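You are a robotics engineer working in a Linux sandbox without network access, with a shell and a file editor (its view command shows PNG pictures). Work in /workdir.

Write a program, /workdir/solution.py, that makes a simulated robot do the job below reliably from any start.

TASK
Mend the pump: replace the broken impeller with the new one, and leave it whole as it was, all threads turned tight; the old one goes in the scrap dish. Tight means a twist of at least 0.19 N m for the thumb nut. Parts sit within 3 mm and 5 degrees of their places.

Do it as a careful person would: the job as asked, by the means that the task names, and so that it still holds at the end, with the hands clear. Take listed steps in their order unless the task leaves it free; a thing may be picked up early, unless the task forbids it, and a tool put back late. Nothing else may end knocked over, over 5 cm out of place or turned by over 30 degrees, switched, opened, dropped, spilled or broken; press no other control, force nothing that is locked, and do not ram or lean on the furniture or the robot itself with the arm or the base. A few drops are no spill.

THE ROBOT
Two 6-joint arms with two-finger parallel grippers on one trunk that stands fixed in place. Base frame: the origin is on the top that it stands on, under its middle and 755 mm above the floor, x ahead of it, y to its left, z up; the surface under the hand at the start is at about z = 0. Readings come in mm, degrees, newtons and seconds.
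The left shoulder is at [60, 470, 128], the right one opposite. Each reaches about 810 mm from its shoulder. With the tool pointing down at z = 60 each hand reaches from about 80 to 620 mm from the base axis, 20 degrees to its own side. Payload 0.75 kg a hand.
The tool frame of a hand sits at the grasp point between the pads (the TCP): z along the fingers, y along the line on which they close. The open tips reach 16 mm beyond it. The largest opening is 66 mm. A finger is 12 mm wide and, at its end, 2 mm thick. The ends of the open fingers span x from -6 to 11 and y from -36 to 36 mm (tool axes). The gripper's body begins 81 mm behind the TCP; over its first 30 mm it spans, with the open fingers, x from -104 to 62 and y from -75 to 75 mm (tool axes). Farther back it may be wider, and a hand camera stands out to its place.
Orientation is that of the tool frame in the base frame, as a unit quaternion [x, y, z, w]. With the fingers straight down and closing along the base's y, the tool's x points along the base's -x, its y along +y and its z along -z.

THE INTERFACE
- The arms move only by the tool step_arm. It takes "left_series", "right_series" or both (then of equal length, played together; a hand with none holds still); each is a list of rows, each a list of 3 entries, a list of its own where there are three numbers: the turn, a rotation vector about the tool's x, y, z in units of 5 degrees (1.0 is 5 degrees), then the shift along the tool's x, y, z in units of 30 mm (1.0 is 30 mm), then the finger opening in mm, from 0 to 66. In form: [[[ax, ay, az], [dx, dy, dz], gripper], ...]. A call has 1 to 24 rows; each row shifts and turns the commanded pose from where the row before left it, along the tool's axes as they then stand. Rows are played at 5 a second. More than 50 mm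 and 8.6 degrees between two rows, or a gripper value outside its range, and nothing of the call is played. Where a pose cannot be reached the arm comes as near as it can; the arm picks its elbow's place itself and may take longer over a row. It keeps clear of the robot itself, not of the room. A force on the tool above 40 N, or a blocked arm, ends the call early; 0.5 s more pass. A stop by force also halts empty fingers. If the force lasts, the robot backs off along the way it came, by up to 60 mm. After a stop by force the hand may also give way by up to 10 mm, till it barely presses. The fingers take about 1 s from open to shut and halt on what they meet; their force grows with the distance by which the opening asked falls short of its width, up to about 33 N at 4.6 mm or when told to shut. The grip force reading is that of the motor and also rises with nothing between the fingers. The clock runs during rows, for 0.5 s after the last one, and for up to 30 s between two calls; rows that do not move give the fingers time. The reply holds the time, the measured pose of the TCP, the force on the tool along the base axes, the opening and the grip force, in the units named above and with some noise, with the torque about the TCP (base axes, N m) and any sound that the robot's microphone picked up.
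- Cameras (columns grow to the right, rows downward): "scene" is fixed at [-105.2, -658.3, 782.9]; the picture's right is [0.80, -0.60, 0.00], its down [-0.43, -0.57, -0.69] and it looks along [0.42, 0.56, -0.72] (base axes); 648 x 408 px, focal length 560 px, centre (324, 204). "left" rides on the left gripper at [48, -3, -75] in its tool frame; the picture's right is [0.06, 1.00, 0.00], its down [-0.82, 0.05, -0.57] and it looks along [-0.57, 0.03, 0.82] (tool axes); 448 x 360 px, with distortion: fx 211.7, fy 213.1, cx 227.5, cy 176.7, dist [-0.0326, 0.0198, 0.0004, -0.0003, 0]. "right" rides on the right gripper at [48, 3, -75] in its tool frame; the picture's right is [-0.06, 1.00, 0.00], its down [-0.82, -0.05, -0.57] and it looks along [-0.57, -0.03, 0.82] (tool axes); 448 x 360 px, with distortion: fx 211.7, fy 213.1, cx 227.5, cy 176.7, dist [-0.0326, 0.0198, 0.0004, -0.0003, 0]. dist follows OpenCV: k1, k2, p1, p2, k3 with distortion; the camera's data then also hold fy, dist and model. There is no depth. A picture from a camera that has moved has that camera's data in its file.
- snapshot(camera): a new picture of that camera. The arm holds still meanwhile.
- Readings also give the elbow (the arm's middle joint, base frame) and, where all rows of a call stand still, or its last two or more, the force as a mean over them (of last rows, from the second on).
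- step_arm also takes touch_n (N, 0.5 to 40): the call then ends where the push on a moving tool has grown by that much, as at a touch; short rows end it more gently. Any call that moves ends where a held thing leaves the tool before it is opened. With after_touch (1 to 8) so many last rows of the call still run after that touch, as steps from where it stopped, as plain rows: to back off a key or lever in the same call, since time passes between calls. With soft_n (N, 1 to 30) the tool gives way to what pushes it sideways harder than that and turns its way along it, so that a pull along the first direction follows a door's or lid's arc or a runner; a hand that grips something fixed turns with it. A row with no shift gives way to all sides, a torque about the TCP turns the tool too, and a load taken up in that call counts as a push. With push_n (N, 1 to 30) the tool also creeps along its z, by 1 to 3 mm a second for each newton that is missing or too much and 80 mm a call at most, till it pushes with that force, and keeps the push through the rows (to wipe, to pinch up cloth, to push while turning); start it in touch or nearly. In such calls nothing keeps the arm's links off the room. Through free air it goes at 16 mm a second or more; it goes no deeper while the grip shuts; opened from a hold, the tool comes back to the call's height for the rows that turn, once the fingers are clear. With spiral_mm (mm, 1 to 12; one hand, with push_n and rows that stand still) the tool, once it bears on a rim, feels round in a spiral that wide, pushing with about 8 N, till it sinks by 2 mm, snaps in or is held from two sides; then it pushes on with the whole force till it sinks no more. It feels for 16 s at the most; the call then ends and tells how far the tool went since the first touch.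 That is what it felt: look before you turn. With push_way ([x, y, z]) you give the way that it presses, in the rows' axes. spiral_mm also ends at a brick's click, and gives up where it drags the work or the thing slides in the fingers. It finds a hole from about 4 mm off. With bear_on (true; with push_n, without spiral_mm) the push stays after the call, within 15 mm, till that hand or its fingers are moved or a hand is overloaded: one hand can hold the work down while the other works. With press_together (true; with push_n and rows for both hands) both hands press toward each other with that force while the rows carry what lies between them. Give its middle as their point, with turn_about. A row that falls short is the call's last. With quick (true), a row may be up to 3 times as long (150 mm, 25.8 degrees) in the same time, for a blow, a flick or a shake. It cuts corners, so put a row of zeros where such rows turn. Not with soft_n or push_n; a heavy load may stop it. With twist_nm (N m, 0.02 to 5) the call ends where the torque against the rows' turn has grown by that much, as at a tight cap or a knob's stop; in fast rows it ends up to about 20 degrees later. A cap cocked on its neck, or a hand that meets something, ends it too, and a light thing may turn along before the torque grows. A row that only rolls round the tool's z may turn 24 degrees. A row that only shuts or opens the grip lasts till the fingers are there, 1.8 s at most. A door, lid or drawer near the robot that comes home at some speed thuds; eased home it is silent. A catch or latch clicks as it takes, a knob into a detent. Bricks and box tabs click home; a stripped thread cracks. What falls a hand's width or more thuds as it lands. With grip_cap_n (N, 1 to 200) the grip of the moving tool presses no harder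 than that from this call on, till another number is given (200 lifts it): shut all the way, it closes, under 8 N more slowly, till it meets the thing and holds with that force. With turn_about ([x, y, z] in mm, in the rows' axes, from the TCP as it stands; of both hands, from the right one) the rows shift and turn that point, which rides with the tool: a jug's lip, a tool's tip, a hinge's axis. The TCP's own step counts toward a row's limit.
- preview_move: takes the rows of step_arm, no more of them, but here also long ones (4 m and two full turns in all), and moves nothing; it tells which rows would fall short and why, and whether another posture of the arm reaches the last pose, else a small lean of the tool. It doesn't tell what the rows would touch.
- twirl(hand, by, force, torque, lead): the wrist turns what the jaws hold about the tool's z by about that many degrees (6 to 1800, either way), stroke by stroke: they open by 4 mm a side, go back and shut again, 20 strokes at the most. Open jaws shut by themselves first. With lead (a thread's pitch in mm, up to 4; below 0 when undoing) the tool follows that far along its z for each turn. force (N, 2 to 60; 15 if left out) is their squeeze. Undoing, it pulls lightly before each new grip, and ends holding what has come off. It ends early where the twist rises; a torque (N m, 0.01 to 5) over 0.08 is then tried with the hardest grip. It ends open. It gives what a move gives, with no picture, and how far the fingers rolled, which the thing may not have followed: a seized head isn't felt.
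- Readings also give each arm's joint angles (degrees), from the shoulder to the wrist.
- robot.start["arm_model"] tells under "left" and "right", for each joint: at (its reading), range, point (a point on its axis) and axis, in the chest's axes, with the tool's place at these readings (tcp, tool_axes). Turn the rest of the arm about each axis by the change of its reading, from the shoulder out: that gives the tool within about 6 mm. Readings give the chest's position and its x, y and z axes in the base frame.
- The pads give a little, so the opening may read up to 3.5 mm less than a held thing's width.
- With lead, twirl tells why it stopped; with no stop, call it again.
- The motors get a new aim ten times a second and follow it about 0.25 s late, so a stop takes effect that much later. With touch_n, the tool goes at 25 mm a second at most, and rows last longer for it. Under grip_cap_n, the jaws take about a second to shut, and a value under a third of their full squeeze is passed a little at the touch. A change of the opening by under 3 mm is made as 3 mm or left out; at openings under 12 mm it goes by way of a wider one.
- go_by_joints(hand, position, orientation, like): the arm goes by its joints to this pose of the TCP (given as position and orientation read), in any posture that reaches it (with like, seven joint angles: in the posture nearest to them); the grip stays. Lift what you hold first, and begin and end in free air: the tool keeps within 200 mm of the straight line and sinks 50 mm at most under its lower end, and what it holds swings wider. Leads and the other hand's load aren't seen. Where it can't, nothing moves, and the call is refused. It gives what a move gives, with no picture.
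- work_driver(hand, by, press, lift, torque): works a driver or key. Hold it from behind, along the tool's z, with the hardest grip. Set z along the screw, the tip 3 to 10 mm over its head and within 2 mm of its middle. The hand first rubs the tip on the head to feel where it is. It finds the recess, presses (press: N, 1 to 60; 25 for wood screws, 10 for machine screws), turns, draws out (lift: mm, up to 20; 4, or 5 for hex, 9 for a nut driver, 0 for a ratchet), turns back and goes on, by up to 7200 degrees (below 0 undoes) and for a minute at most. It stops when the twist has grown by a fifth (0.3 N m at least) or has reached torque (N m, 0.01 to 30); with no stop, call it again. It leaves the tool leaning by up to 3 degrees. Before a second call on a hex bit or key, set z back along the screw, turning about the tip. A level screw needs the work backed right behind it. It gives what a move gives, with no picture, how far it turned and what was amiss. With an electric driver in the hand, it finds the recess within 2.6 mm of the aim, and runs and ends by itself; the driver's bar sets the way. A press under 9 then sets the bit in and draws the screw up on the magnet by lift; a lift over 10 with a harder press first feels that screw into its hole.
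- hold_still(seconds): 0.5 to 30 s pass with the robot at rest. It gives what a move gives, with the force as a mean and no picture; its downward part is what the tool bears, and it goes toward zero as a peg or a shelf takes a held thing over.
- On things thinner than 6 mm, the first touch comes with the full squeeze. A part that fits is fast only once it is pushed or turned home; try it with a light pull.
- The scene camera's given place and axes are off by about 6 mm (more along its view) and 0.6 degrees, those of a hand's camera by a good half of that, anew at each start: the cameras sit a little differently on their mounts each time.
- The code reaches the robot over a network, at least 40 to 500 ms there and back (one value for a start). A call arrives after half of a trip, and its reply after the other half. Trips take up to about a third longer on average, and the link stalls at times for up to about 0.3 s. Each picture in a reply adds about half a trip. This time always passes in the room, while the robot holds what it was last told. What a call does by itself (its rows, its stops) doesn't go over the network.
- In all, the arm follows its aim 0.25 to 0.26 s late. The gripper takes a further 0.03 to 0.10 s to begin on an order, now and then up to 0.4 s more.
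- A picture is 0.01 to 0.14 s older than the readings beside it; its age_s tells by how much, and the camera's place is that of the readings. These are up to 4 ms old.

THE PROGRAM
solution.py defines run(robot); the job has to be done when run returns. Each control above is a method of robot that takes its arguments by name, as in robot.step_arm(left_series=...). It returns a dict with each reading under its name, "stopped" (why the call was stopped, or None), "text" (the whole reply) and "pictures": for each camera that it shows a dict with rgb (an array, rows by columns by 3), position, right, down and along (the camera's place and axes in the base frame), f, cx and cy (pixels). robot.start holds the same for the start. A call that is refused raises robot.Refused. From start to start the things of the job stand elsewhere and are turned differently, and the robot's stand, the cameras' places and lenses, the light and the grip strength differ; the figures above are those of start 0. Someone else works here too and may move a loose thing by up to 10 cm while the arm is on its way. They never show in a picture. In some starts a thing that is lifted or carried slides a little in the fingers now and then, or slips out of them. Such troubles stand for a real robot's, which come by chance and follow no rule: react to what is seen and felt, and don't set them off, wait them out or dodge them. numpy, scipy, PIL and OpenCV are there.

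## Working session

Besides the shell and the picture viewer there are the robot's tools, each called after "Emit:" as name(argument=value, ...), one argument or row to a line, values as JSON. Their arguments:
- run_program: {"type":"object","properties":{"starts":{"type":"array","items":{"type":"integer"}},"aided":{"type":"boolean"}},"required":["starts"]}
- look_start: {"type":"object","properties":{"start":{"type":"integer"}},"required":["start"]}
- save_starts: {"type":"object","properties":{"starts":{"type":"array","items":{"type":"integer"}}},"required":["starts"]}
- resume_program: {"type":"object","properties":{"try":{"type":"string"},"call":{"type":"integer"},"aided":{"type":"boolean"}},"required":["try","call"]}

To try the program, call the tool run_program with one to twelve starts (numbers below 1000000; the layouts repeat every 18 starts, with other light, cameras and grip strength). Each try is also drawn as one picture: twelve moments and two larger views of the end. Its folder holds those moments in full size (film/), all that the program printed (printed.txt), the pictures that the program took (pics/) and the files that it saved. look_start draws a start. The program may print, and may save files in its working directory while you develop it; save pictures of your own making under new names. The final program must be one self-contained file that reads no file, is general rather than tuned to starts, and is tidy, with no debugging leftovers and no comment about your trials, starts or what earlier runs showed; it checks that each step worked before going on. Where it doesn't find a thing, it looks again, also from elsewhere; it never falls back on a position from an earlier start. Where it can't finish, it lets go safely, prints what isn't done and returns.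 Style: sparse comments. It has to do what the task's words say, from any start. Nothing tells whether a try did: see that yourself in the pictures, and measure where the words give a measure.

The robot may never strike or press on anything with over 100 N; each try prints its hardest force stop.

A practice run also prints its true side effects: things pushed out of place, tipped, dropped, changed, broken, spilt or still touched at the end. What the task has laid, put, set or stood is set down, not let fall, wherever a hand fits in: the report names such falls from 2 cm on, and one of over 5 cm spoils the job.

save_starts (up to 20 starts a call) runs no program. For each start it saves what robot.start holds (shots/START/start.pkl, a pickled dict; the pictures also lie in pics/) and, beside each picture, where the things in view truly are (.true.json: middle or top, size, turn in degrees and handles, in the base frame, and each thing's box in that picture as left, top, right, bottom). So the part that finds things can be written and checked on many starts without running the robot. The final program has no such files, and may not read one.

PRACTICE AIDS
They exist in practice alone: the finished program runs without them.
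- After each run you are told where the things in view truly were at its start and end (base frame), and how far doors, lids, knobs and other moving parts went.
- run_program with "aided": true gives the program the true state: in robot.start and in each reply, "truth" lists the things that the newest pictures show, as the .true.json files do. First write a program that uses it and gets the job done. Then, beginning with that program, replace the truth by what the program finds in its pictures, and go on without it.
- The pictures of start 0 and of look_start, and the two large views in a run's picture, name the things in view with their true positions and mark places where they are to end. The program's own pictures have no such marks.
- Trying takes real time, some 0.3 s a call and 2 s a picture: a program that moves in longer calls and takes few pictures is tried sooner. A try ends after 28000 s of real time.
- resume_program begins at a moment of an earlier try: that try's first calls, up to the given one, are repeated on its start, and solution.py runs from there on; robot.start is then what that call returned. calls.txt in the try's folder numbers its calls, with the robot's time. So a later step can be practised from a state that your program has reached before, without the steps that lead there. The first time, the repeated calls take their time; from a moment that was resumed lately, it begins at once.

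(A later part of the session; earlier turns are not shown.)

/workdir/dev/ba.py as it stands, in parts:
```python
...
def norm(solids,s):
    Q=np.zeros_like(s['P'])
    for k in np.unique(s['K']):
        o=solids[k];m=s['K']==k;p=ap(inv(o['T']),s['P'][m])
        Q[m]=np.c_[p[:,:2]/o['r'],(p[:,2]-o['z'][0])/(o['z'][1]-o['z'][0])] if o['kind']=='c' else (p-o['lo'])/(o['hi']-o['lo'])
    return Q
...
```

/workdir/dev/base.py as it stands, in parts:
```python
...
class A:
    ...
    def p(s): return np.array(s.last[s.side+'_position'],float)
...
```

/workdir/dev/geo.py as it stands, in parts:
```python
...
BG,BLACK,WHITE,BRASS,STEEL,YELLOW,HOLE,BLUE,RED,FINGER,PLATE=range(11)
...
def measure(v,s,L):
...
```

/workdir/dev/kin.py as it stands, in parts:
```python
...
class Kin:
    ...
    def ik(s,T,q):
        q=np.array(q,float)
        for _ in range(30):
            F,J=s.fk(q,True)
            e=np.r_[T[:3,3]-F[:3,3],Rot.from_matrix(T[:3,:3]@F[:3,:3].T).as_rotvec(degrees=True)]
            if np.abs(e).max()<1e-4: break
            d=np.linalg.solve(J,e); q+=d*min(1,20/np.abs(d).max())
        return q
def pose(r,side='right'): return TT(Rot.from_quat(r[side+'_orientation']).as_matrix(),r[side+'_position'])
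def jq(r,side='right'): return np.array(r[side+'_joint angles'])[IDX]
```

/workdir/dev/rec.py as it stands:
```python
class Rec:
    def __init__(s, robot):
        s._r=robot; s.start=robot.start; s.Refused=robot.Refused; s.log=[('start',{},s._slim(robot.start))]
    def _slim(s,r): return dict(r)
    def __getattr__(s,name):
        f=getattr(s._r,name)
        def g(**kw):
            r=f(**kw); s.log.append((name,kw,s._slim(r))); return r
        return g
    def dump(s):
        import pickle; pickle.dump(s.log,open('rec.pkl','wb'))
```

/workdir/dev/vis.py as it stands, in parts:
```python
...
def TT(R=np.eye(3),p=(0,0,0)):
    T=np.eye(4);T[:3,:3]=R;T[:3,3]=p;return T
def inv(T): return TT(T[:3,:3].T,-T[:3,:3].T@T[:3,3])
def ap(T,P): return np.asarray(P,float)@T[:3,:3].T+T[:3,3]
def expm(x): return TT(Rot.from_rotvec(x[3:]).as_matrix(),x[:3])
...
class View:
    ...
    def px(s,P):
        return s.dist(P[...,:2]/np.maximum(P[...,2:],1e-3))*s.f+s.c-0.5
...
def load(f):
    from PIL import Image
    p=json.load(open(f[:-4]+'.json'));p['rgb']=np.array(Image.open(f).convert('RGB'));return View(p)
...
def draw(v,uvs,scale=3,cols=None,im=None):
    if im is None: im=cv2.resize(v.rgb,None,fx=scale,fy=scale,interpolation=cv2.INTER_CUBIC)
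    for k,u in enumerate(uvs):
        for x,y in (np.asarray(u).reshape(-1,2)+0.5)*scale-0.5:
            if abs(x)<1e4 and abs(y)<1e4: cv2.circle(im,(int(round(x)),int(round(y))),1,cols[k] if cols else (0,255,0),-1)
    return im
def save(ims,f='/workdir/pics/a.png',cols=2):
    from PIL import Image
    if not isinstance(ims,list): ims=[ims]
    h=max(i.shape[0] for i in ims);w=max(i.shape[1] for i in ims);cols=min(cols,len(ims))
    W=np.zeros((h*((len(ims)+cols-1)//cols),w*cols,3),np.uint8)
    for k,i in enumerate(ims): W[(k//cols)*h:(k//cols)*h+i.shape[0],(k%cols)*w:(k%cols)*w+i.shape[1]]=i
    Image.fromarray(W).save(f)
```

```bash
cd /workdir/dev; cat > t9.py <<'EOF'
from ba import *
from kin import *
D=pickle.load(open('t5.pkl','rb'))
cam={'004_start7':[0.82,3.82,-1.39,-0.12,0.02,-0.03],'004_start0':[-2.5,1.48,-0.21,0.4,0.15,0.23]}
X={r:D[r][1]@expm(np.r_[cam[r][:3],np.radians(cam[r][3:])]) for r in cam}
def segs(x,w):
    A,B,Dd,C=x.reshape(4,3); P=[];T=[]
    for s in (-1,1):
        f=lambda p:np.array([p[0],s*(p[1]+w/2),p[2]])
        for a,b,t0,t1,n in ((A,B,.2,.8,8),(B,Dd,.05,.95,30),(C,A,.1,.92,20)):
            P.append(f(a)+np.linspace(t0,t1,n)[:,None]*(f(b)-f(a))); T.append(np.tile(s*(f(b)-f(a))/np.linalg.norm(b-a),(n,1)))
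    return np.concatenate(P),np.concatenate(T)
def meas(v,Xc,x,w,L):
    P,T=segs(x,w); u=v.px(ap(inv(Xc),P)); t=v.px(ap(inv(Xc),P+.1*T))-u; t/=np.linalg.norm(t,axis=1)[:,None]; n=np.c_[-t[:,1],t[:,0]]
    s=dict(u=u,n=n,a=np.full(len(u),FINGER),b=np.full(len(u),WHITE)); s=measure(v,s,L)
    s['w']*=(u[:,0]>5)&(u[:,0]<443)&(u[:,1]<355)
    return s
for run in X:
    L=pickle.load(open(f'../runs/{run}/rec.pkl','rb'))
    V=[(View(L[i][2]['pictures']['right']),L[i-1][2]['right_grip_width']) for i in (142,148,152,154,156,158,160,162)]
    x=np.array([8.5,0,16,-1.7,0,16,-17,4.5,-30,22,12,-30.])
    x0=x.copy()
    for Lw in (16,12,8,5,3,2,2):
        S=[meas(v,X[run],x,w,Lw) for v,w in V]
        def res(x):
            return np.r_[np.concatenate([((v.px(ap(inv(X[run]),segs(x,w)[0]))-s['m'])*s['n']).sum(1)*np.sqrt(s['w']) for (v,w),s in zip(V,S)]),(x[[8,11]]+30)*10,(x-x0)*.02]
        r=least_squares(res,x,loss='cauchy',f_scale=Lw/4); x=r.x
    print(run,x.reshape(4,3),np.median(np.abs(r.fun)))
    ims=[draw(v,[v.px(ap(inv(X[run]),segs(x,w)[0]))],2)[200:] for v,w in V[2:6]]
    if run[-1]=='7': save(ims)
EOF
python3 t9.py
```

```text
004_start7 [[  9.25   0.14  17.21]
 [ -0.57  -0.23  15.9 ]
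 [-16.81   4.22 -30.  ]
 [ 18.02  22.76 -30.  ]] 0.21284154612006723
004_start0 [[  7.61   0.25  17.79]
 [ -2.14  -0.15  16.06]
 [-20.07   5.19 -30.  ]
 [ 16.5   23.28 -30.  ]] 0.21325560856636314
```

View /workdir/pics/a.png

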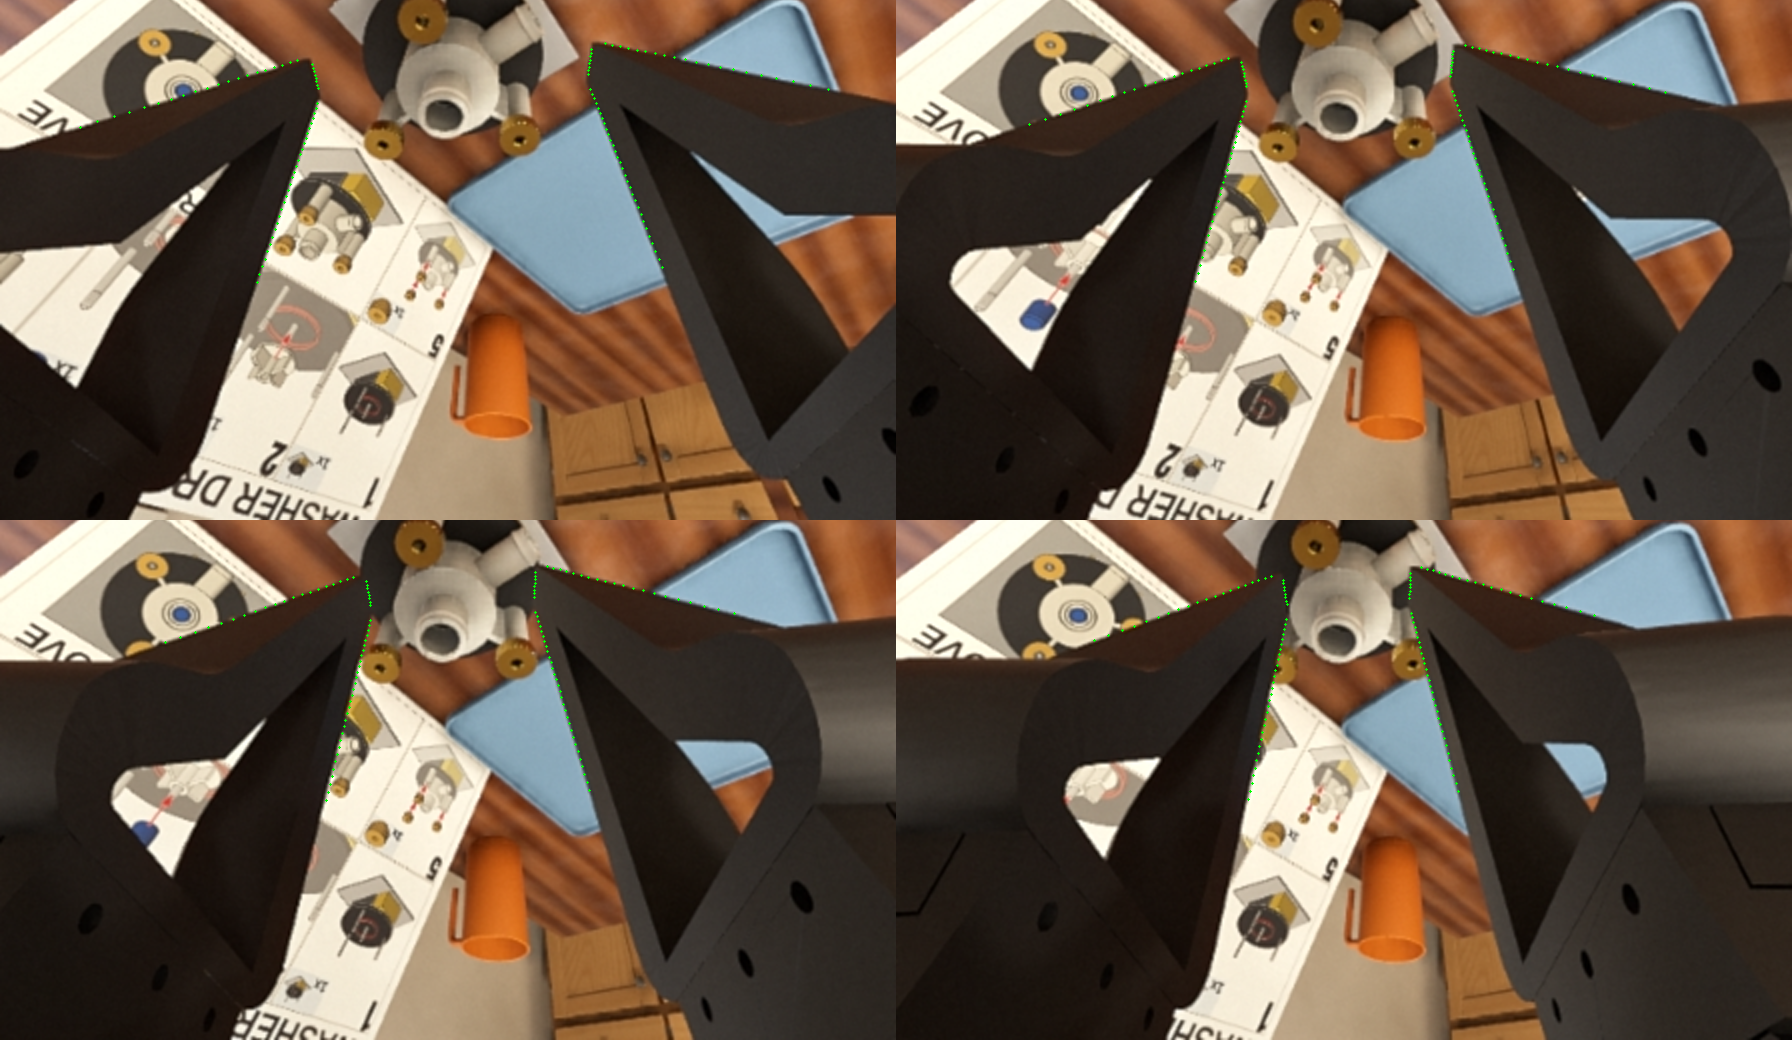

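```bash
cd /workdir/dev; cat > t2.py <<'EOF'
from kin import *
import sys
L=pickle.load(open(sys.argv[1],'rb'))
K=Kin(L[0][2],'right')
Tc=pose(L[0][2]); qp=jq(L[0][2])
for i,(n,kw,r) in enumerate(L):
    if n!='step_arm': continue
    for a,d,g in kw['right_series']:
        Tc=Tc@TT(Rot.from_rotvec(np.array(a)*5,degrees=True).as_matrix(),np.array(d)*30)
    T=pose(r);q=jq(r)
    qm=K.ik(T,q);qc=K.ik(Tc,q)
    if i in eval(sys.argv[2]): print(i,'dq',np.round(qm-qp,1),'lag',qc-qm)
    qp=qm
EOF
python3 t2.py ../runs/004_start7/rec.pkl 'range(109,152)'; python3 t2.py ../runs/004_start0/rec.pkl '[*range(28),*range(109,152)]'
```

```text
109 dq [ 1.7 -0.1  0.1 -4.  -0.2  1.9] lag [ 0.15 -0.58  0.35 -0.26 -0.23  0.16]
111 dq [ 2.1 -0.   0.1 -5.  -0.1  2.4] lag [ 0.2  -0.63  0.21 -0.29 -0.2   0.27]
113 dq [ 2.1 -0.2  0.2 -4.9 -0.1  2.4] lag [ 0.25 -0.36  0.01 -0.39 -0.01  0.36]
115 dq [ 2.3 -0.1  0.3 -5.1 -0.1  2.6] lag [ 0.15  0.   -0.18 -0.29  0.36  0.21]
117 dq [-1.8  0.1 -0.2  4.4  0.3 -2.1] lag [-0.17 -0.35 -0.04  0.27 -0.23 -0.09]
119 dq [-2.1  0.2 -0.3  4.8  0.2 -2.3] lag [-0.29 -0.6   0.25  0.48 -0.52 -0.26]
121 dq [-0.1  2.8 -4.9  0.2  5.9 -0.1] lag [-0.16  0.35 -0.53  0.3   0.47 -0.2 ]
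123 dq [-0.1  4.3 -6.4  0.2  7.3 -0. ] lag [-0.03  0.08 -0.12  0.12  0.1  -0.18]
125 dq [-0.1 -1.7  4.9  0.2 -6.1 -0. ] lag [ 0.03 -2.23  0.9  -0.05 -0.75 -0.18]
127 dq [-0.  -3.9  5.8 -0.1 -6.8 -0. ] lag [ 0.07 -2.13  0.81 -0.01 -0.83 -0.13]
129 dq [-0.1 -3.6  5.3  0.1 -6.8 -0.1] lag [ 0.19 -2.12  0.96 -0.13 -0.88  0.01]
131 dq [ 0.  -3.6  5.7 -0.1 -7.   0.1] lag [ 0.15 -1.83  0.56 -0.05 -0.73 -0.05]
133 dq [ 0.1  0.9 -3.9 -0.1  5.7  0.1] lag [ 0.05  0.59 -0.78  0.08  0.47 -0.12]
135 dq [ 0.   3.8 -5.7 -0.1  7.2  0.1] lag [ 0.    0.38 -0.54  0.15  0.21 -0.21]
137 dq [ 6.3 -5.   9.5 -0.1 -2.9  6.2] lag [ 0.07 -1.86  0.46  0.22 -0.22 -0.06]
139 dq [-11.4  -2.1   2.8   0.1  -0.8 -11.3] lag [-0.24 -1.44  0.03  0.06 -0.07 -0.45]
141 dq [ 6.1 -7.5  9.5 -0.1 -2.3  6. ] lag [ 0.22 -1.5   0.43  0.16 -0.16  0.1 ]
143 dq [ -9.    9.5 -14.3   0.    3.6  -8.9] lag [-0.18  0.8  -1.15  0.11  0.32 -0.39]
145 dq [16.2  2.8 -4.  -0.   1.2 16.1] lag [ 0.26  0.52 -0.8   0.16  0.32  0.15]
147 dq [ -5.5 -22.8  30.5  -0.1  -6.6  -5.3] lag [-0.28 -1.29  0.27  0.23 -0.02 -0.64]
149 dq [ -2.5  25.2 -41.8  -0.   15.6  -2.5] lag [-0.23  0.32 -0.45  0.26  0.13 -0.51]
151 dq [  1.  -14.9  14.4   0.1   1.4   0.8] lag [ 0.02 -1.8   1.01  0.21 -0.08 -0.06]
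1 dq [ 66.1   9.    9.   -0.5 -17.8  16.6] lag [ 0.1   0.44 -1.24  0.52  0.18 -0.37]
3 dq [-0.3  7.3  0.8 -0.1 -8.8 -0.7] lag [-0.59  0.68 -0.73  0.65  0.09 -0.64]
5 dq [-0.   0.4  0.  -0.  -0.1 -0. ] lag [-0.58  0.65 -1.21  0.68  0.28 -0.63]
6 dq [-0.1  0.6 -0.5 -0.  -0.  -0.1] lag [-0.46  0.46 -1.18  0.68  0.44 -0.52]
7 dq [-0.   0.3 -0.4 -0.1  0.  -0. ] lag [-0.44  0.53 -1.24  0.75  0.52 -0.51]
9 dq [-0.1  0.5 -0.5  0.1  0.1 -0.1] lag [-0.33  0.41 -1.25  0.68  0.57 -0.38]
10 dq [-0.1  0.4 -0.6 -0.   0.2 -0.1] lag [-0.28  0.35 -1.16  0.68  0.53 -0.33]
11 dq [-0.1  0.3 -0.2  0.1  0.  -0.1] lag [-0.22  0.47 -1.47  0.6   0.64 -0.26]
13 dq [ 0.  -0.   0.  -0.1 -0.1  0. ] lag [-0.26  0.11 -0.98  0.68  0.59 -0.31]
14 dq [-0.   0.  -0.   0.1  0.1 -0.1] lag [-0.21 -0.31 -0.44  0.6   0.39 -0.25]
15 dq [ 0.  -0.   0.1 -0.1 -0.   0. ] lag [-0.24 -0.67 -0.05  0.69  0.28 -0.29]
17 dq [ 0.1  0.   0.4 -0.   0.   0.1] lag [-0.29 -1.09  0.03  0.73  0.14 -0.35]
18 dq [-0.1 -0.1  0.6  0.1 -0.  -0.1] lag [-0.19 -1.38 -0.11  0.6   0.07 -0.24]
19 dq [ 0.  -0.   0.3 -0.   0.   0. ] lag [-0.22 -1.74  0.05  0.63 -0.05 -0.27]
21 dq [ 0.  -0.3  0.5 -0.  -0.   0. ] lag [-0.22 -1.8   0.04  0.64 -0.13 -0.28]
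22 dq [ 0.  -0.6  0.6  0.  -0.2  0. ] lag [-0.22 -1.56 -0.09  0.63 -0.08 -0.28]
23 dq [-0.  -0.4  0.5 -0.  -0.1 -0. ] lag [-0.2  -1.56 -0.11  0.63 -0.07 -0.25]
25 dq [-0. -0.  0. -0. -0. -0.] lag [-0.2  -1.17 -0.6   0.63  0.03 -0.25]
26 dq [ 0.  -0.  -0.  -0.1 -0.   0. ] lag [-0.23 -0.76 -1.07  0.7   0.18 -0.3 ]
27 dq [-0.   0.  -0.6  0.  -0.  -0. ] lag [-0.22 -0.4  -0.94  0.65  0.33 -0.28]
109 dq [ 2.2  0.1 -0.1 -4.5  0.2  2.9] lag [-0.06 -0.33 -0.33  0.54 -0.04 -0.16]
111 dq [ 2.6  0.  -0.  -4.9  0.   3.5] lag [-0.05 -0.42 -0.37  0.4  -0.15 -0.32]
113 dq [ 2.6  0.   0.  -5.  -0.1  3.2] lag [-0.03 -0.3  -0.43  0.32  0.14 -0.12]
115 dq [ 2.5 -0.  -0.  -5.   0.3  3.3] lag [ 0.06  0.04 -0.41  0.27  0.31 -0.05]
117 dq [-2.   0.  -0.1  4.1  0.  -2.6] lag [-0.54 -0.34 -0.32  1.21 -0.21 -0.76]
119 dq [-2.8  0.   0.   5.1 -0.2 -3.9] lag [-0.34 -0.49 -0.29  1.14 -0.19 -0.21]
121 dq [-0.2  2.5 -3.7  0.5  5.2 -0.1] lag [-0.2   0.3  -0.83  0.7   0.46 -0.17]
123 dq [ 0.   3.5 -4.3 -0.   5.8  0.1] lag [-0.27  0.13 -0.71  0.8   0.47 -0.32]
125 dq [ 0.  -1.2  3.  -0.  -4.8  0. ] lag [-0.27 -2.07  0.51  0.76 -0.55 -0.3 ]
127 dq [-0.  -3.3  4.  -0.1 -5.5  0. ] lag [-0.21 -2.05  0.74  0.75 -0.98 -0.28]
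129 dq [-0.  -3.4  4.3  0.1 -6.1  0. ] lag [-0.15 -1.88  0.6   0.62 -0.83 -0.23]
131 dq [ 0.1 -3.4  4.6 -0.2 -6.5  0. ] lag [-0.18 -1.61  0.21  0.74 -0.39 -0.2 ]
133 dq [ 0.1  0.9 -2.9 -0.2  5.   0.1] lag [-0.28  0.58 -1.12  1.05  0.65 -0.31]
135 dq [-0.1  3.5 -4.6  0.4  6.2 -0.1] lag [-0.21  0.32 -0.77  0.74  0.42 -0.27]
137 dq [ 8.6 -1.7  3.6 -0.  -0.2  8.6] lag [-0.14 -1.88  0.48  0.77 -0.37 -0.23]
139 dq [-12.3  -5.8   6.5   0.   -1.  -12.4] lag [-0.9  -2.15  1.06  0.72 -0.45 -0.84]
141 dq [ 8.9 -4.8  5.1 -0.1 -0.3  9.1] lag [ 0.08 -1.85  0.84  0.8  -0.46 -0.02]
143 dq [-13.8   5.4  -6.9   0.    0.  -14.1] lag [-0.43  0.09 -0.42  0.78  0.26 -0.27]
145 dq [ 17.9   8.5 -10.3   0.1   2.2  18.1] lag [ 0.3   0.15 -0.74  0.7   0.12  0.25]
147 dq [  1.7 -24.4  27.   -0.   -2.4   1.6] lag [-0.07 -0.83 -0.04  0.74  0.13 -0.06]
149 dq [-10.4  21.6 -30.9  -0.    8.7 -10.6] lag [-0.83  0.71 -1.69  0.74  0.78 -0.65]
151 dq [  4.9 -12.5   7.    0.1   6.3   5. ] lag [-0.17 -1.52  0.58  0.63 -0.05 -0.08]
```

```bash
cd /workdir/dev; mkdir -p src; cat > src/a_math.py <<'EOF'
import cv2
import numpy as np
from scipy import ndimage
from scipy.optimize import least_squares
from scipy.spatial.transform import Rotation

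UP = np.array([0.0, 0.0, 1.0])
DOWN = np.diag([-1.0, 1.0, -1.0])


def rot(vector):
    return Rotation.from_rotvec(vector, degrees=True).as_matrix()


def rotvec(R):
    return Rotation.from_matrix(R).as_rotvec(degrees=True)


def rz(angle):
    return rot(UP * angle)


def frame(p=(0, 0, 0), R=np.eye(3)):
    T = np.eye(4)
    T[:3, :3], T[:3, 3] = R, p
    return T


def inv(T):
    return frame(-T[:3, :3].T @ T[:3, 3], T[:3, :3].T)


def apply(T, points):
    return np.asarray(points, float) @ T[:3, :3].T + T[:3, 3]


def shifted(T, by):
    return frame(T[:3, 3] + by, T[:3, :3])


def nudge(x):
    return frame(x[:3], rot(x[3:]))


def gap(A, B):
    """Shift (mm) and turn (degrees), along the outer axes, that lead from pose B to pose A."""
    return np.r_[A[:3, 3] - B[:3, 3], rotvec(A[:3, :3] @ B[:3, :3].T)]


def bearing(v):
    return np.degrees(np.arctan2(v[1], v[0]))


def polar(radius, angle):
    return rz(angle)[:, 0] * radius


def wrap(angle, period=360.0):
    return (angle + period / 2) % period - period / 2


def unit(v):
    return v / (np.linalg.norm(v, axis=-1, keepdims=True) + 1e-9)


def tilt(T):
    return np.degrees(np.arccos(np.clip(T[2, 2], -1, 1)))


def hand_pose(p, heading):
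    """Fingers straight down; the camera looks toward the heading."""
    return frame(p, rz(heading) @ DOWN)
EOF
cat > src/b_arm.py <<'EOF'
JOINTS = [0, 1, 3, 4, 5, 6]
SLACK = np.array([0.17, 1.0, 0.5, 0.25, 0.33, 0.28])
SAG = np.array([0.0, 0.7, 0.0, 0.0, 0.0, 0.0])


class Arm:
    """One arm: its calibrated kinematics, and moves that take up the joints' friction."""

    def __init__(self, robot, side):
        self.robot, self.side = robot, side
        model = robot.start["arm_model"][side]
        self.zero = np.array(model["at"])[JOINTS]
        self.range = np.array(model["range"])[JOINTS]
        chest = frame(robot.start["chest position"], np.array(robot.start["chest axes"]).T)
        self.points = apply(chest, np.array(model["point"])[JOINTS])
        self.axes = unit(np.array(model["axis"])[JOINTS] @ chest[:3, :3].T)
        self.flange = chest @ frame(model["tcp"], rot(rotvec(np.array(model["tool_axes"]).T)))
        self.twists = np.zeros((6, 4, 4))
        for W, axis, point in zip(self.twists, self.axes, self.points):
            W[:3, :3], W[:3, 3] = np.cross(np.eye(3), axis), np.cross(point, axis)
        self.shoulder = self.points[1]
        self.errors = np.zeros(11)
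        self.lead = np.zeros(6)
        self.read(robot.start)
        self.opening = self.width

    def links(self, q):
        a = np.radians(q - self.zero)[:, None, None]
        steps = np.eye(4) + np.sin(a) * self.twists + (1 - np.cos(a)) * self.twists @ self.twists
        for k in range(1, 6):
            steps[k] = steps[k - 1] @ steps[k]
        return steps

    def nominal(self, q):
        return self.links(q)[5] @ self.flange

    def jacobian(self, q):
        links = self.links(q)
        axes = np.einsum("kij,kj->ki", links[:, :3, :3], self.axes)
        points = np.einsum("kij,kj->ki", links[:, :3, :3], self.points) + links[:, :3, 3]
        tcp = (links[5] @ self.flange)[:3, 3]
        return np.vstack([np.radians(np.cross(axes, tcp - points)).T, axes.T])

    def actual(self, q, errors=None):
        """The tool's true pose at joint readings q: joint offsets, base shift and droop."""
        e = self.errors if errors is None else errors
        offsets = e[:6].copy()
        offsets[1:3] += e[9:11] * (self.jacobian(q)[2, 1:3] / 6.0)
        return shifted(self.nominal(q + offsets), e[6:9])

    def solve(self, T, q, forward=None):
        """Joint readings near q that give pose T, or None."""
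        forward, q = forward or self.actual, q.copy()
        for _ in range(40):
            miss = gap(T, forward(q))
            if np.abs(miss).max() < 0.005:
                return q
            J = self.jacobian(q)
            step = np.linalg.solve(J.T @ J + 1e-4 * np.eye(6), J.T @ miss)
            q += step * min(1.0, 20.0 / np.abs(step).max())
        return None

    def joints_for(self, T):
        side = 1 if self.side == "right" else -1
        swing = bearing(T[:2, 3] - self.shoulder[:2])
        roll = wrap(swing - bearing(-T[:2, 0]))
        q = self.solve(T, np.array([side * swing, 20.0, 75.0, 0.0, 85.0, side * roll]))
        if q is None:
            return None
        q[5] = wrap(q[5])
        inside = np.all(q > self.range[:, 0] + 2) and np.all(q < self.range[:, 1] - 2)
        return q if inside and q[2] > 17 else None

    def read(self, reply):
        value = lambda name: np.array(reply[f"{self.side}_{name}"], float)
        pose = frame(value("position"), Rotation.from_quat(value("orientation")).as_matrix())
        rough = value("joint angles")[JOINTS]
        exact = self.solve(pose, rough, self.nominal)
        self.q = rough if exact is None else exact
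        self.force, self.torque = value("contact_force"), value("ft_torque")
        self.width, self.squeeze = float(value("grip_width")), float(value("gripper_force"))
        self.reply = reply

    @property
    def pose(self):
        return self.actual(self.q)

    @property
    def position(self):
        return self.pose[:3, 3]

    @property
    def heading(self):
        return bearing(-self.pose[:2, 0])

    def play(self, aims, **options):
        """Plays joint aims as rows; returns why the call stopped, if it did."""
        aim = self.q + self.lead
        stopped = None
        for first in range(0, len(aims), 24):
            rows, before = [], self.nominal(aim - SAG)
            for aim in aims[first:first + 24]:
                after = self.nominal(aim - SAG)
                step, before = inv(before) @ after, after
                rows.append([(rotvec(step[:3, :3]) / 5).round(6).tolist(),
                             (step[:3, 3] / 30).round(6).tolist(), float(self.opening)])
            self.read(self.robot.step_arm(**{f"{self.side}_series": rows}, **options))
            stopped = self.reply["stopped"]
            if stopped:
                break
        self.lead = np.zeros(6) if stopped else np.clip(aim - self.q, -2 * SLACK, 2 * SLACK)
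        return stopped
EOF
cat > exp1.py <<'EOF'
def run(robot):
    robot=Rec(robot)
    try: main(robot)
    finally: robot.dump()
def line(a,q1,n):
    return [a.q+(q1-a.q)*k/n for k in range(1,n+1)]
def main(robot):
    np.set_printoptions(precision=2, suppress=True, linewidth=200)
    a=Arm(robot,'right')
    rng=np.random.default_rng(0)
    for mode in range(4):
      for trial in range(5):
        T=hand_pose([350,-150,200]+rng.uniform(-40,40,3),50+rng.uniform(-30,30))
        q1=a.joints_for(T); d=np.sign(q1-a.q)
        n=int(max(3,np.abs(q1-a.q).max()/3))
        a.play([q+d*SLACK for q in line(a,q1,n)]+[q1+d*SLACK])
        out=[]
        for it in range(6):
            e=q1-a.q; g=gap(T,a.pose); out.append(np.round(g[:3],1).tolist())
            s=np.clip(e/0.04,-1,1)
            if mode==0: a.play([q1+a.lead]*2)
            if mode==1: a.play([q1+s*SLACK]*2)
            if mode==2: a.play([q1+s*SLACK]*3+[q1]*1)
            if mode==3:
                amp=SLACK*1.3
                a.play([q1+amp*(-1)**k*(1-k/14) for k in range(12) for _ in range(2)][:23]+[q1]) if it==0 else None
                if it>0:
                    a.lead=np.zeros(6); a.play([q1+amp*(-1)**k*(1-k/14) for k in range(12) for _ in range(2)][:23]+[q1])
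        out.append(np.round(gap(T,a.pose),1).tolist())
        print(mode,out)
    print('.'*1600)
EOF
cat src/a_math.py src/b_arm.py rec.py exp1.py > ../solution.py
```

```text
(no output)
```

Emit:
run_program(
  starts=[7],
  aided=true,
)

```text
start 7: the program ran to its end; ended at 301 s after 140 calls; force stops 0; side effects: none; picture: runs/005_start7/film.png
truly, at the start (base frame, mm): drain pump motor middle [360.0, -110.0, 52.0], turned -94.0 degrees; new impeller middle [291.0, 144.0, 16.0], turned -151.0 degrees; pump housing middle [358.0, -110.0, 90.0], turned -94.0 degrees; thumb nut middle [412.0, -114.0, 104.0], turned -94.0 degrees; thumb nut middle [342.0, -61.0, 104.0], turned -94.0 degrees; thumb nut middle [335.0, -155.0, 104.0], turned -94.0 degrees; pump scrap top [249.0, -330.0, 4.0], turned -99.0 degrees; scrap dish middle [249.0, -330.0, 15.0], turned -99.0 degrees; large fountain tier middle [60.0, -140.0, 16.0], turned -81.0 degrees; drain pump leaflet middle [595.0, -100.0, 133.0], turned -90.0 degrees
truly, at the end (base frame, mm): drain pump motor middle [360.0, -110.0, 52.0], turned -94.0 degrees; new impeller middle [291.0, 144.0, 16.0], turned -151.0 degrees; pump housing middle [358.0, -110.0, 90.0], turned -94.0 degrees; shaft cap middle [360.0, -110.0, 83.0], turned -94.0 degrees; thumb nut middle [412.0, -114.0, 104.0], turned -94.0 degrees; thumb nut middle [342.0, -61.0, 104.0], turned -94.0 degrees; thumb nut middle [335.0, -155.0, 104.0], turned -94.0 degrees; broken impeller middle [360.0, -110.0, 66.0], turned -94.0 degrees; pump scrap top [249.0, -330.0, 4.0], turned -99.0 degrees; drain pump leaflet middle [595.0, -100.0, 133.0], turned -90.0 degrees; pump spares tray middle [325.0, 150.0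, 8.0], turned -90.0 degrees; scrap dish middle [249.0, -330.0, 15.0], turned -99.0 degrees; large fountain tier middle [60.0, -140.0, 16.0], turned -81.0 degrees
2 [[-2.0, -0.5, 4.4], [-0.3, -0.8, 6.4], [-1.4, -1.0, 3.9], [-1.3, -1.2, 5.5], [-0.6, 0.2, 5.3], [-1.6, -2.5, 3.0], [-0.8, -0.1, 5.0, 0.5, -0.4, 0.1]]
3 [[0.4, -1.2, 4.4], [-0.9, 0.2, 3.6], [-0.0, -0.7, 2.2], [0.8, -0.1, -4.0], [-0.7, 0.3, 0.4], [-0.0, -0.0, 2.5], [-0.2, 0.1, 0.6, 0.1, -0.1, 0.2]]
3 [[-0.3, 0.3, -0.0], [1.6, -1.0, -0.6], [-1.4, 0.6, -0.7], [-0.2, 1.0, 0.7], [-0.4, -0.4, -0.2], [1.0, 0.3, 3.0], [-0.6, -1.3, -3.4, -0.4, 0.4, 0.0]]
3 [[1.1, -0.2, -2.8], [-0.1, -1.1, -3.3], [-0.9, -1.2, -1.5], [0.8, 1.2, 2.6], [-0.1, -0.3, 0.4], [-0.4, 0.1, -1.4], [-1.2, -0.6, 1.7, 0.1, -0.1, -0.1]]
3 [[1.8, 0.6, 1.3], [-0.3, -1.2, -0.0], [-0.1, -0.1, 0.9], [0.3, 0.6, 0.2], [-0.4, 0.6, -1.9], [-0.8, -0.8, -1.2], [0.3, -0.1, 1.6, 0.2, 0.1, 0.2]]
3 [[1.2, -0.8, 1.8], [0.7, 0.2, 2.8], [-0.5, 1.4, -2.3], [-0.3, -0.9, 0.0], [0.6, -0.8, 0.7], [-1.6, 0.7, -1.1], [0.6, -0.1, 1.3, 0.1, -0.3, -0.4]]
..........................................................................................................................................................................................................................................................................................................................................................................................................................................................................................................................................................................................................................................................................................................................................................................................................................................................................................................................................................................................................................................................................................................................................................................................................................................................................................................................................................................................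......................................................................................................................................................................................................................................................................
```

```bash
cd /workdir/runs; cat $(ls -d *_start7 | tail -1)/printed.txt | grep -v '^\.\.\.'
```

```text
0 [[-1.7, 0.2, 3.8], [-0.5, -0.0, 3.7], [0.3, -1.7, 2.7], [0.2, -1.9, 2.6], [-0.6, -1.0, 2.4], [-1.3, 0.3, 2.1], [-0.9, 0.1, -0.0, -0.1, -0.1, 0.3]]
0 [[-0.2, 0.4, 5.3], [-0.7, -0.7, 2.9], [-0.2, -1.6, 2.5], [-0.9, -1.3, 3.1], [-0.4, -1.4, 3.4], [-0.1, 0.0, 3.0], [-0.1, 0.2, -0.1, -0.1, 0.1, -0.1]]
0 [[0.2, 0.7, 7.6], [1.4, 0.8, 2.6], [1.0, 0.2, -0.6], [0.8, -0.1, -0.9], [0.7, -0.8, -1.5], [0.2, -0.6, -1.7], [-0.4, -0.1, -1.8, -0.3, 0.4, 0.1]]
0 [[0.4, -2.3, 5.0], [-0.2, 0.7, 0.2], [-0.1, 0.8, 0.1], [-0.1, 0.9, -0.0], [-0.1, 1.2, -0.4], [0.2, 0.8, -0.7], [0.5, -0.2, -2.2, 0.1, 0.3, -0.3]]
0 [[0.4, -1.6, 3.4], [-2.0, -2.9, 3.8], [-1.0, -2.5, 4.7], [0.3, -0.7, 5.4], [0.5, 1.3, 0.7], [0.3, 1.7, 0.4], [-0.0, 0.2, -0.7, -0.2, 0.2, 0.1]]
1 [[-2.4, -0.3, 3.6], [-0.0, -1.7, 3.0], [-0.6, -0.6, 2.4], [-0.2, -0.9, 1.7], [0.4, 1.1, 3.8], [-0.8, -1.2, 1.2], [0.3, 0.0, 2.0, 0.4, -0.2, 0.2]]
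1 [[1.0, -1.3, 4.0], [-1.3, -0.8, 4.5], [-0.9, -1.3, 1.9], [-0.7, -1.3, 2.8], [-1.0, -0.7, 3.1], [-0.3, 0.3, 4.6], [-0.7, -1.9, 0.9, 0.0, 0.0, -0.0]]
1 [[-1.5, -3.6, 3.9], [-1.6, -2.6, 5.2], [-0.3, -1.5, 6.5], [-1.0, -0.7, 6.0], [-0.8, -0.6, 5.7], [-1.0, -0.9, 5.5], [-0.7, -0.5, 5.1, 0.6, -0.4, 0.0]]
1 [[-1.1, -1.7, 5.4], [-0.6, -1.3, 5.1], [-1.7, 0.5, 4.4], [-0.8, -1.3, 2.6], [-1.8, -1.0, 4.3], [-1.0, -0.9, 3.1], [-0.3, 0.6, 2.8, 0.7, -0.2, 0.1]]
1 [[-0.1, -1.1, 3.7], [-0.6, -0.6, 4.0], [-0.9, -1.1, 4.1], [-0.4, 0.2, 3.3], [-1.4, -0.8, 3.0], [0.2, -0.4, 5.5], [-0.1, -0.4, 1.2, 0.4, -0.3, -0.2]]
2 [[-1.2, -0.0, 5.1], [-0.2, -1.8, 4.4], [-0.1, -0.3, 4.0], [-0.6, -0.6, 4.8], [-1.2, -0.7, 1.8], [-0.7, -1.0, 3.8], [0.8, -1.1, 3.7, 0.5, -0.6, 0.0]]
2 [[-0.3, -3.0, 4.5], [-0.7, -0.8, 5.4], [-0.6, -0.6, 5.6], [-0.3, -1.0, 5.4], [-0.9, -0.8, 4.0], [-0.9, -1.0, 3.9], [-0.7, -1.2, 3.9, 0.4, -0.2, 0.2]]
2 [[-0.3, -2.7, 3.3], [-0.6, -1.7, 5.1], [-0.8, -1.0, 5.2], [-0.9, -1.0, 5.1], [0.0, -0.5, 4.1], [-1.4, -1.0, 1.2], [-1.3, -1.5, 1.6, 0.1, -0.1, 0.2]]
2 [[-0.8, -2.4, 4.2], [-0.9, -0.8, 4.5], [-1.2, -0.8, 4.4], [-0.8, -0.4, 5.0], [0.3, 0.4, 4.5], [-0.8, -1.1, 4.5], [-1.3, -1.0, 3.8, 0.2, -0.3, 0.2]]
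2 [[-2.0, -0.5, 4.4], [-0.3, -0.8, 6.4], [-1.4, -1.0, 3.9], [-1.3, -1.2, 5.5], [-0.6, 0.2, 5.3], [-1.6, -2.5, 3.0], [-0.8, -0.1, 5.0, 0.5, -0.4, 0.1]]
3 [[0.4, -1.2, 4.4], [-0.9, 0.2, 3.6], [-0.0, -0.7, 2.2], [0.8, -0.1, -4.0], [-0.7, 0.3, 0.4], [-0.0, -0.0, 2.5], [-0.2, 0.1, 0.6, 0.1, -0.1, 0.2]]
3 [[-0.3, 0.3, -0.0], [1.6, -1.0, -0.6], [-1.4, 0.6, -0.7], [-0.2, 1.0, 0.7], [-0.4, -0.4, -0.2], [1.0, 0.3, 3.0], [-0.6, -1.3, -3.4, -0.4, 0.4, 0.0]]
3 [[1.1, -0.2, -2.8], [-0.1, -1.1, -3.3], [-0.9, -1.2, -1.5], [0.8, 1.2, 2.6], [-0.1, -0.3, 0.4], [-0.4, 0.1, -1.4], [-1.2, -0.6, 1.7, 0.1, -0.1, -0.1]]
3 [[1.8, 0.6, 1.3], [-0.3, -1.2, -0.0], [-0.1, -0.1, 0.9], [0.3, 0.6, 0.2], [-0.4, 0.6, -1.9], [-0.8, -0.8, -1.2], [0.3, -0.1, 1.6, 0.2, 0.1, 0.2]]
3 [[1.2, -0.8, 1.8], [0.7, 0.2, 2.8], [-0.5, 1.4, -2.3], [-0.3, -0.9, 0.0], [0.6, -0.8, 0.7], [-1.6, 0.7, -1.1], [0.6, -0.1, 1.3, 0.1, -0.3, -0.4]]
```

```bash
cd /workdir/dev; cat > t2.py <<'EOF'
from kin import *
import sys
L=pickle.load(open(sys.argv[1],'rb'))
K=Kin(L[0][2],'right')
Tc=pose(L[0][2]); qp=jq(L[0][2]); qcp=qp
for i,(n,kw,r) in enumerate(L):
    if n!='step_arm': continue
    for a,d,g in kw['right_series']:
        Tc=Tc@TT(Rot.from_rotvec(np.array(a)*5,degrees=True).as_matrix(),np.array(d)*30)
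    T=pose(r);q=jq(r)
    qm=K.ik(T,q);qc=K.ik(Tc,q)
    if i in eval(sys.argv[2]): print(i,'dc',np.round(qc-qcp,2),'dq',np.round(qm-qp,2),'lag',qc-qm)
    qp=qm;qcp=qc
EOF
python3 t2.py ../runs/005_start7/rec.pkl '[*range(1,29),*range(43,57)]'
```

```text
1 dc [  9.26  27.83  -1.34  -0.21 -26.79 -12.05] dq [  8.99  27.38  -0.88  -0.14 -26.64 -11.82] lag [ 0.26  0.45 -0.46 -0.08 -0.15 -0.22]
2 dc [ 0.15 -0.54  0.04  0.06  0.18  0.13] dq [ 0.15 -0.03  0.03 -0.03  0.16  0.04] lag [ 0.27 -0.05 -0.44  0.02 -0.14 -0.13]
3 dc [ 0.01 -0.5   0.01  0.09  0.01  0.09] dq [ 0.22 -0.01 -0.18  0.03  0.03 -0.01] lag [ 0.05 -0.54 -0.25  0.08 -0.16 -0.03]
4 dc [-0.21 -0.49  0.19  0.06 -0.02  0.1 ] dq [ 0.04 -0.03  0.02 -0.07 -0.09  0.05] lag [-0.2  -1.01 -0.08  0.2  -0.09  0.03]
5 dc [-0.25 -0.47  0.17  0.12  0.07  0.05] dq [-0.16 -0.02 -0.01 -0.    0.03  0.06] lag [-0.29 -1.45  0.1   0.32 -0.05  0.02]
6 dc [-0.09 -0.45  0.18  0.12  0.04 -0.01] dq [-0.37  0.01 -0.08  0.39  0.22 -0.06] lag [-0.02 -1.91  0.36  0.06 -0.23  0.07]
7 dc [ 0.27 -0.46  0.26 -0.26 -0.18  0.05] dq [ 0.1  -0.32  0.06 -0.1  -0.08  0.12] lag [ 0.15 -2.05  0.56 -0.1  -0.32  0.  ]
8 dc [  3.3   12.72 -24.4   -0.19  14.24 -39.99] dq [  3.42  10.24 -23.14  -0.44  13.66 -39.85] lag [ 0.03  0.43 -0.71  0.15  0.27 -0.14]
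9 dc [-0.05 -0.51 -0.21  0.25 -0.06  0.21] dq [-0.02  0.09 -0.61  0.16  0.23 -0.11] lag [ 0.01 -0.18 -0.31  0.24 -0.03  0.18]
10 dc [-0.03 -0.61  0.4   0.09 -0.3   0.32] dq [ 0.04 -0.06  0.01  0.19 -0.13  0.31] lag [-0.06 -0.73  0.08  0.14 -0.2   0.19]
11 dc [-0.07 -0.55  0.39 -0.1  -0.17  0.01] dq [-0.04  0.07 -0.   -0.11 -0.04  0.3 ] lag [-0.08 -1.35  0.47  0.16 -0.33 -0.1 ]
12 dc [-0.02 -0.62  0.39  0.01 -0.13 -0.29] dq [-0.05 -0.03  0.11  0.25 -0.03 -0.03] lag [-0.06 -1.95  0.75 -0.09 -0.43 -0.36]
13 dc [ 0.03 -0.59  0.28 -0.24 -0.1  -0.26] dq [ 0.03 -0.43  0.6  -0.29 -0.33 -0.34] lag [-0.06 -2.11  0.43 -0.04 -0.19 -0.28]
14 dc [-0.01 -0.16 -0.32  0.05  0.23  0.08] dq [-0.02 -0.27 -0.16  0.01  0.07 -0.08] lag [-0.05 -2.    0.27 -0.01 -0.03 -0.12]
15 dc [ 2.26 -1.65  1.    0.5   2.23 46.22] dq [ 1.96 -1.8   1.09  0.44  2.15 45.64] lag [ 0.25 -1.86  0.18  0.05  0.05  0.46]
16 dc [ 0.19 -0.74 -0.32 -0.37 -0.28  0.27] dq [ 0.26 -0.57 -0.09 -0.35  0.06  0.69] lag [ 0.19 -2.03 -0.04  0.03 -0.28  0.04]
17 dc [-0.06 -0.17 -0.23 -0.02 -0.33 -0.42] dq [ 0.02 -0.35 -0.09 -0.02 -0.3  -0.32] lag [ 0.11 -1.86 -0.19  0.03 -0.31 -0.05]
18 dc [-0.08  0.17 -0.14 -0.   -0.03 -0.09] dq [-0.   -0.04  0.    0.01 -0.13  0.  ] lag [ 0.03 -1.65 -0.33  0.01 -0.21 -0.14]
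19 dc [-0.08  0.21 -0.15 -0.01  0.1  -0.09] dq [ 0.08  0.09 -0.26 -0.08  0.08  0.07] lag [-0.12 -1.53 -0.22  0.07 -0.19 -0.31]
20 dc [-0.15  0.12  0.11  0.06  0.02 -0.16] dq [-0.1  -0.02 -0.01  0.09 -0.05 -0.09] lag [-0.17 -1.39 -0.1   0.05 -0.13 -0.38]
21 dc [-0.05  0.14  0.12 -0.03  0.06 -0.07] dq [-0.03 -0.14  0.2  -0.15 -0.23  0.06] lag [-0.19 -1.11 -0.18  0.17  0.17 -0.51]
22 dc [ -8.84  -7.51  13.52   0.27  -5.3  -19.15] dq [ -8.62  -6.78  12.72   0.21  -4.72 -19.06] lag [-0.41 -1.85  0.62  0.22 -0.41 -0.6 ]
23 dc [-0.22 -0.75  0.12 -0.1  -0.08 -0.27] dq [-0.38 -0.78  0.19  0.05 -0.08 -0.38] lag [-0.25 -1.82  0.55  0.07 -0.42 -0.5 ]
24 dc [ 0.16  0.03 -0.07 -0.15 -0.01  0.1 ] dq [ 0.02 -0.1   0.13 -0.05 -0.13  0.02] lag [-0.12 -1.69  0.35 -0.03 -0.3  -0.41]
25 dc [ 0.14  0.13 -0.2  -0.1   0.12  0.08] dq [-0.01 -0.01 -0.    0.    0.01 -0.01] lag [ 0.03 -1.55  0.15 -0.13 -0.2  -0.32]
26 dc [ 0.15  0.14 -0.2  -0.1   0.11  0.09] dq [-0.03 -0.04 -0.02  0.    0.06 -0.03] lag [ 0.21 -1.37 -0.02 -0.23 -0.15 -0.2 ]
27 dc [ 0.18  0.18 -0.18 -0.1   0.04  0.12] dq [ 0.07  0.01 -0.07 -0.    0.06  0.07] lag [ 0.31 -1.2  -0.13 -0.34 -0.17 -0.14]
28 dc [ 0.11  0.17 -0.1  -0.1  -0.02  0.06] dq [ 0.27  0.03 -0.33 -0.31  0.19 -0.1 ] lag [ 0.15 -1.06  0.1  -0.13 -0.38  0.02]
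43 dc [ -2.86  11.86 -19.48  -0.04   8.61 -23.23] dq [ -2.85  10.18 -18.59   0.29   8.78 -23.13] lag [-0.35  0.31 -0.4   0.16 -0.12 -0.38]
44 dc [-0.   -2.01  0.91 -0.5  -0.67  0.06] dq [-0.14  0.02  0.07 -0.27 -0.4  -0.08] lag [-0.21 -1.72  0.45 -0.06 -0.39 -0.24]
45 dc [ 0.25 -0.   -0.83  0.5   0.66  0.5 ] dq [ 0.04 -0.1  -0.35  0.09  0.21 -0.03] lag [-0.01 -1.62 -0.03  0.35  0.06  0.29]
46 dc [-0.18  0.    0.93 -0.42 -0.66  0.  ] dq [ 0.01  0.03  0.12  0.01 -0.04  0.18] lag [-0.2  -1.65  0.78 -0.08 -0.56  0.12]
47 dc [-0.05  0.    0.   -0.08  0.05 -0.56] dq [-0.08 -0.06  0.14 -0.   -0.08 -0.08] lag [-0.17 -1.59  0.64 -0.17 -0.42 -0.36]
48 dc [ 0.33 -0.   -0.    0.    0.61  0.25] dq [ 0.01 -0.03  0.34 -0.07  0.05  0.  ] lag [ 0.14 -1.56  0.3  -0.09  0.14 -0.11]
49 dc [-0.01 -0.   -0.99  0.47 -0.33 -0.  ] dq [ 0.15 -0.03 -0.67  0.03  0.01  0.08] lag [-0.02 -1.54 -0.02  0.34 -0.2  -0.19]
50 dc [ 1.38  5.81 -0.91  0.07 -3.23 37.19] dq [ 1.24  4.41 -1.24  0.43 -2.84 36.61] lag [ 0.12 -0.13  0.31 -0.02 -0.58  0.39]
51 dc [-0.13 -2.01  1.02 -0.5  -0.01 -0.  ] dq [ 0.13 -0.18  0.51 -0.51 -0.35  0.56] lag [-0.14 -1.96  0.81 -0.01 -0.25 -0.18]
52 dc [-0.21  0.    0.    0.5   0.66 -0.56] dq [-0.08  0.01  0.24  0.25  0.27 -0.58] lag [-0.27 -1.97  0.57  0.24  0.15 -0.16]
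53 dc [ 0.   -0.   -0.28 -0.5  -0.38  0.56] dq [-0.07 -0.06 -0.   -0.15  0.01  0.07] lag [-0.2  -1.91  0.29 -0.1  -0.25  0.33]
54 dc [ 0.28 -0.    0.02  0.33 -0.08 -0.  ] dq [ 0.06 -0.   -0.05 -0.1   0.11  0.15] lag [ 0.03 -1.9   0.36  0.32 -0.43  0.17]
55 dc [-0.23  0.    0.26  0.17 -0.19 -0.49] dq [-0.06 -0.08  0.08  0.16 -0.2  -0.05] lag [-0.14 -1.83  0.55  0.34 -0.43 -0.26]
56 dc [ 0.26 -0.   -0.57 -0.5   0.66  0.36] dq [ 0.08 -0.03 -0.03 -0.21  0.16  0.07] lag [ 0.03 -1.8   0.01  0.05  0.07  0.03]
```

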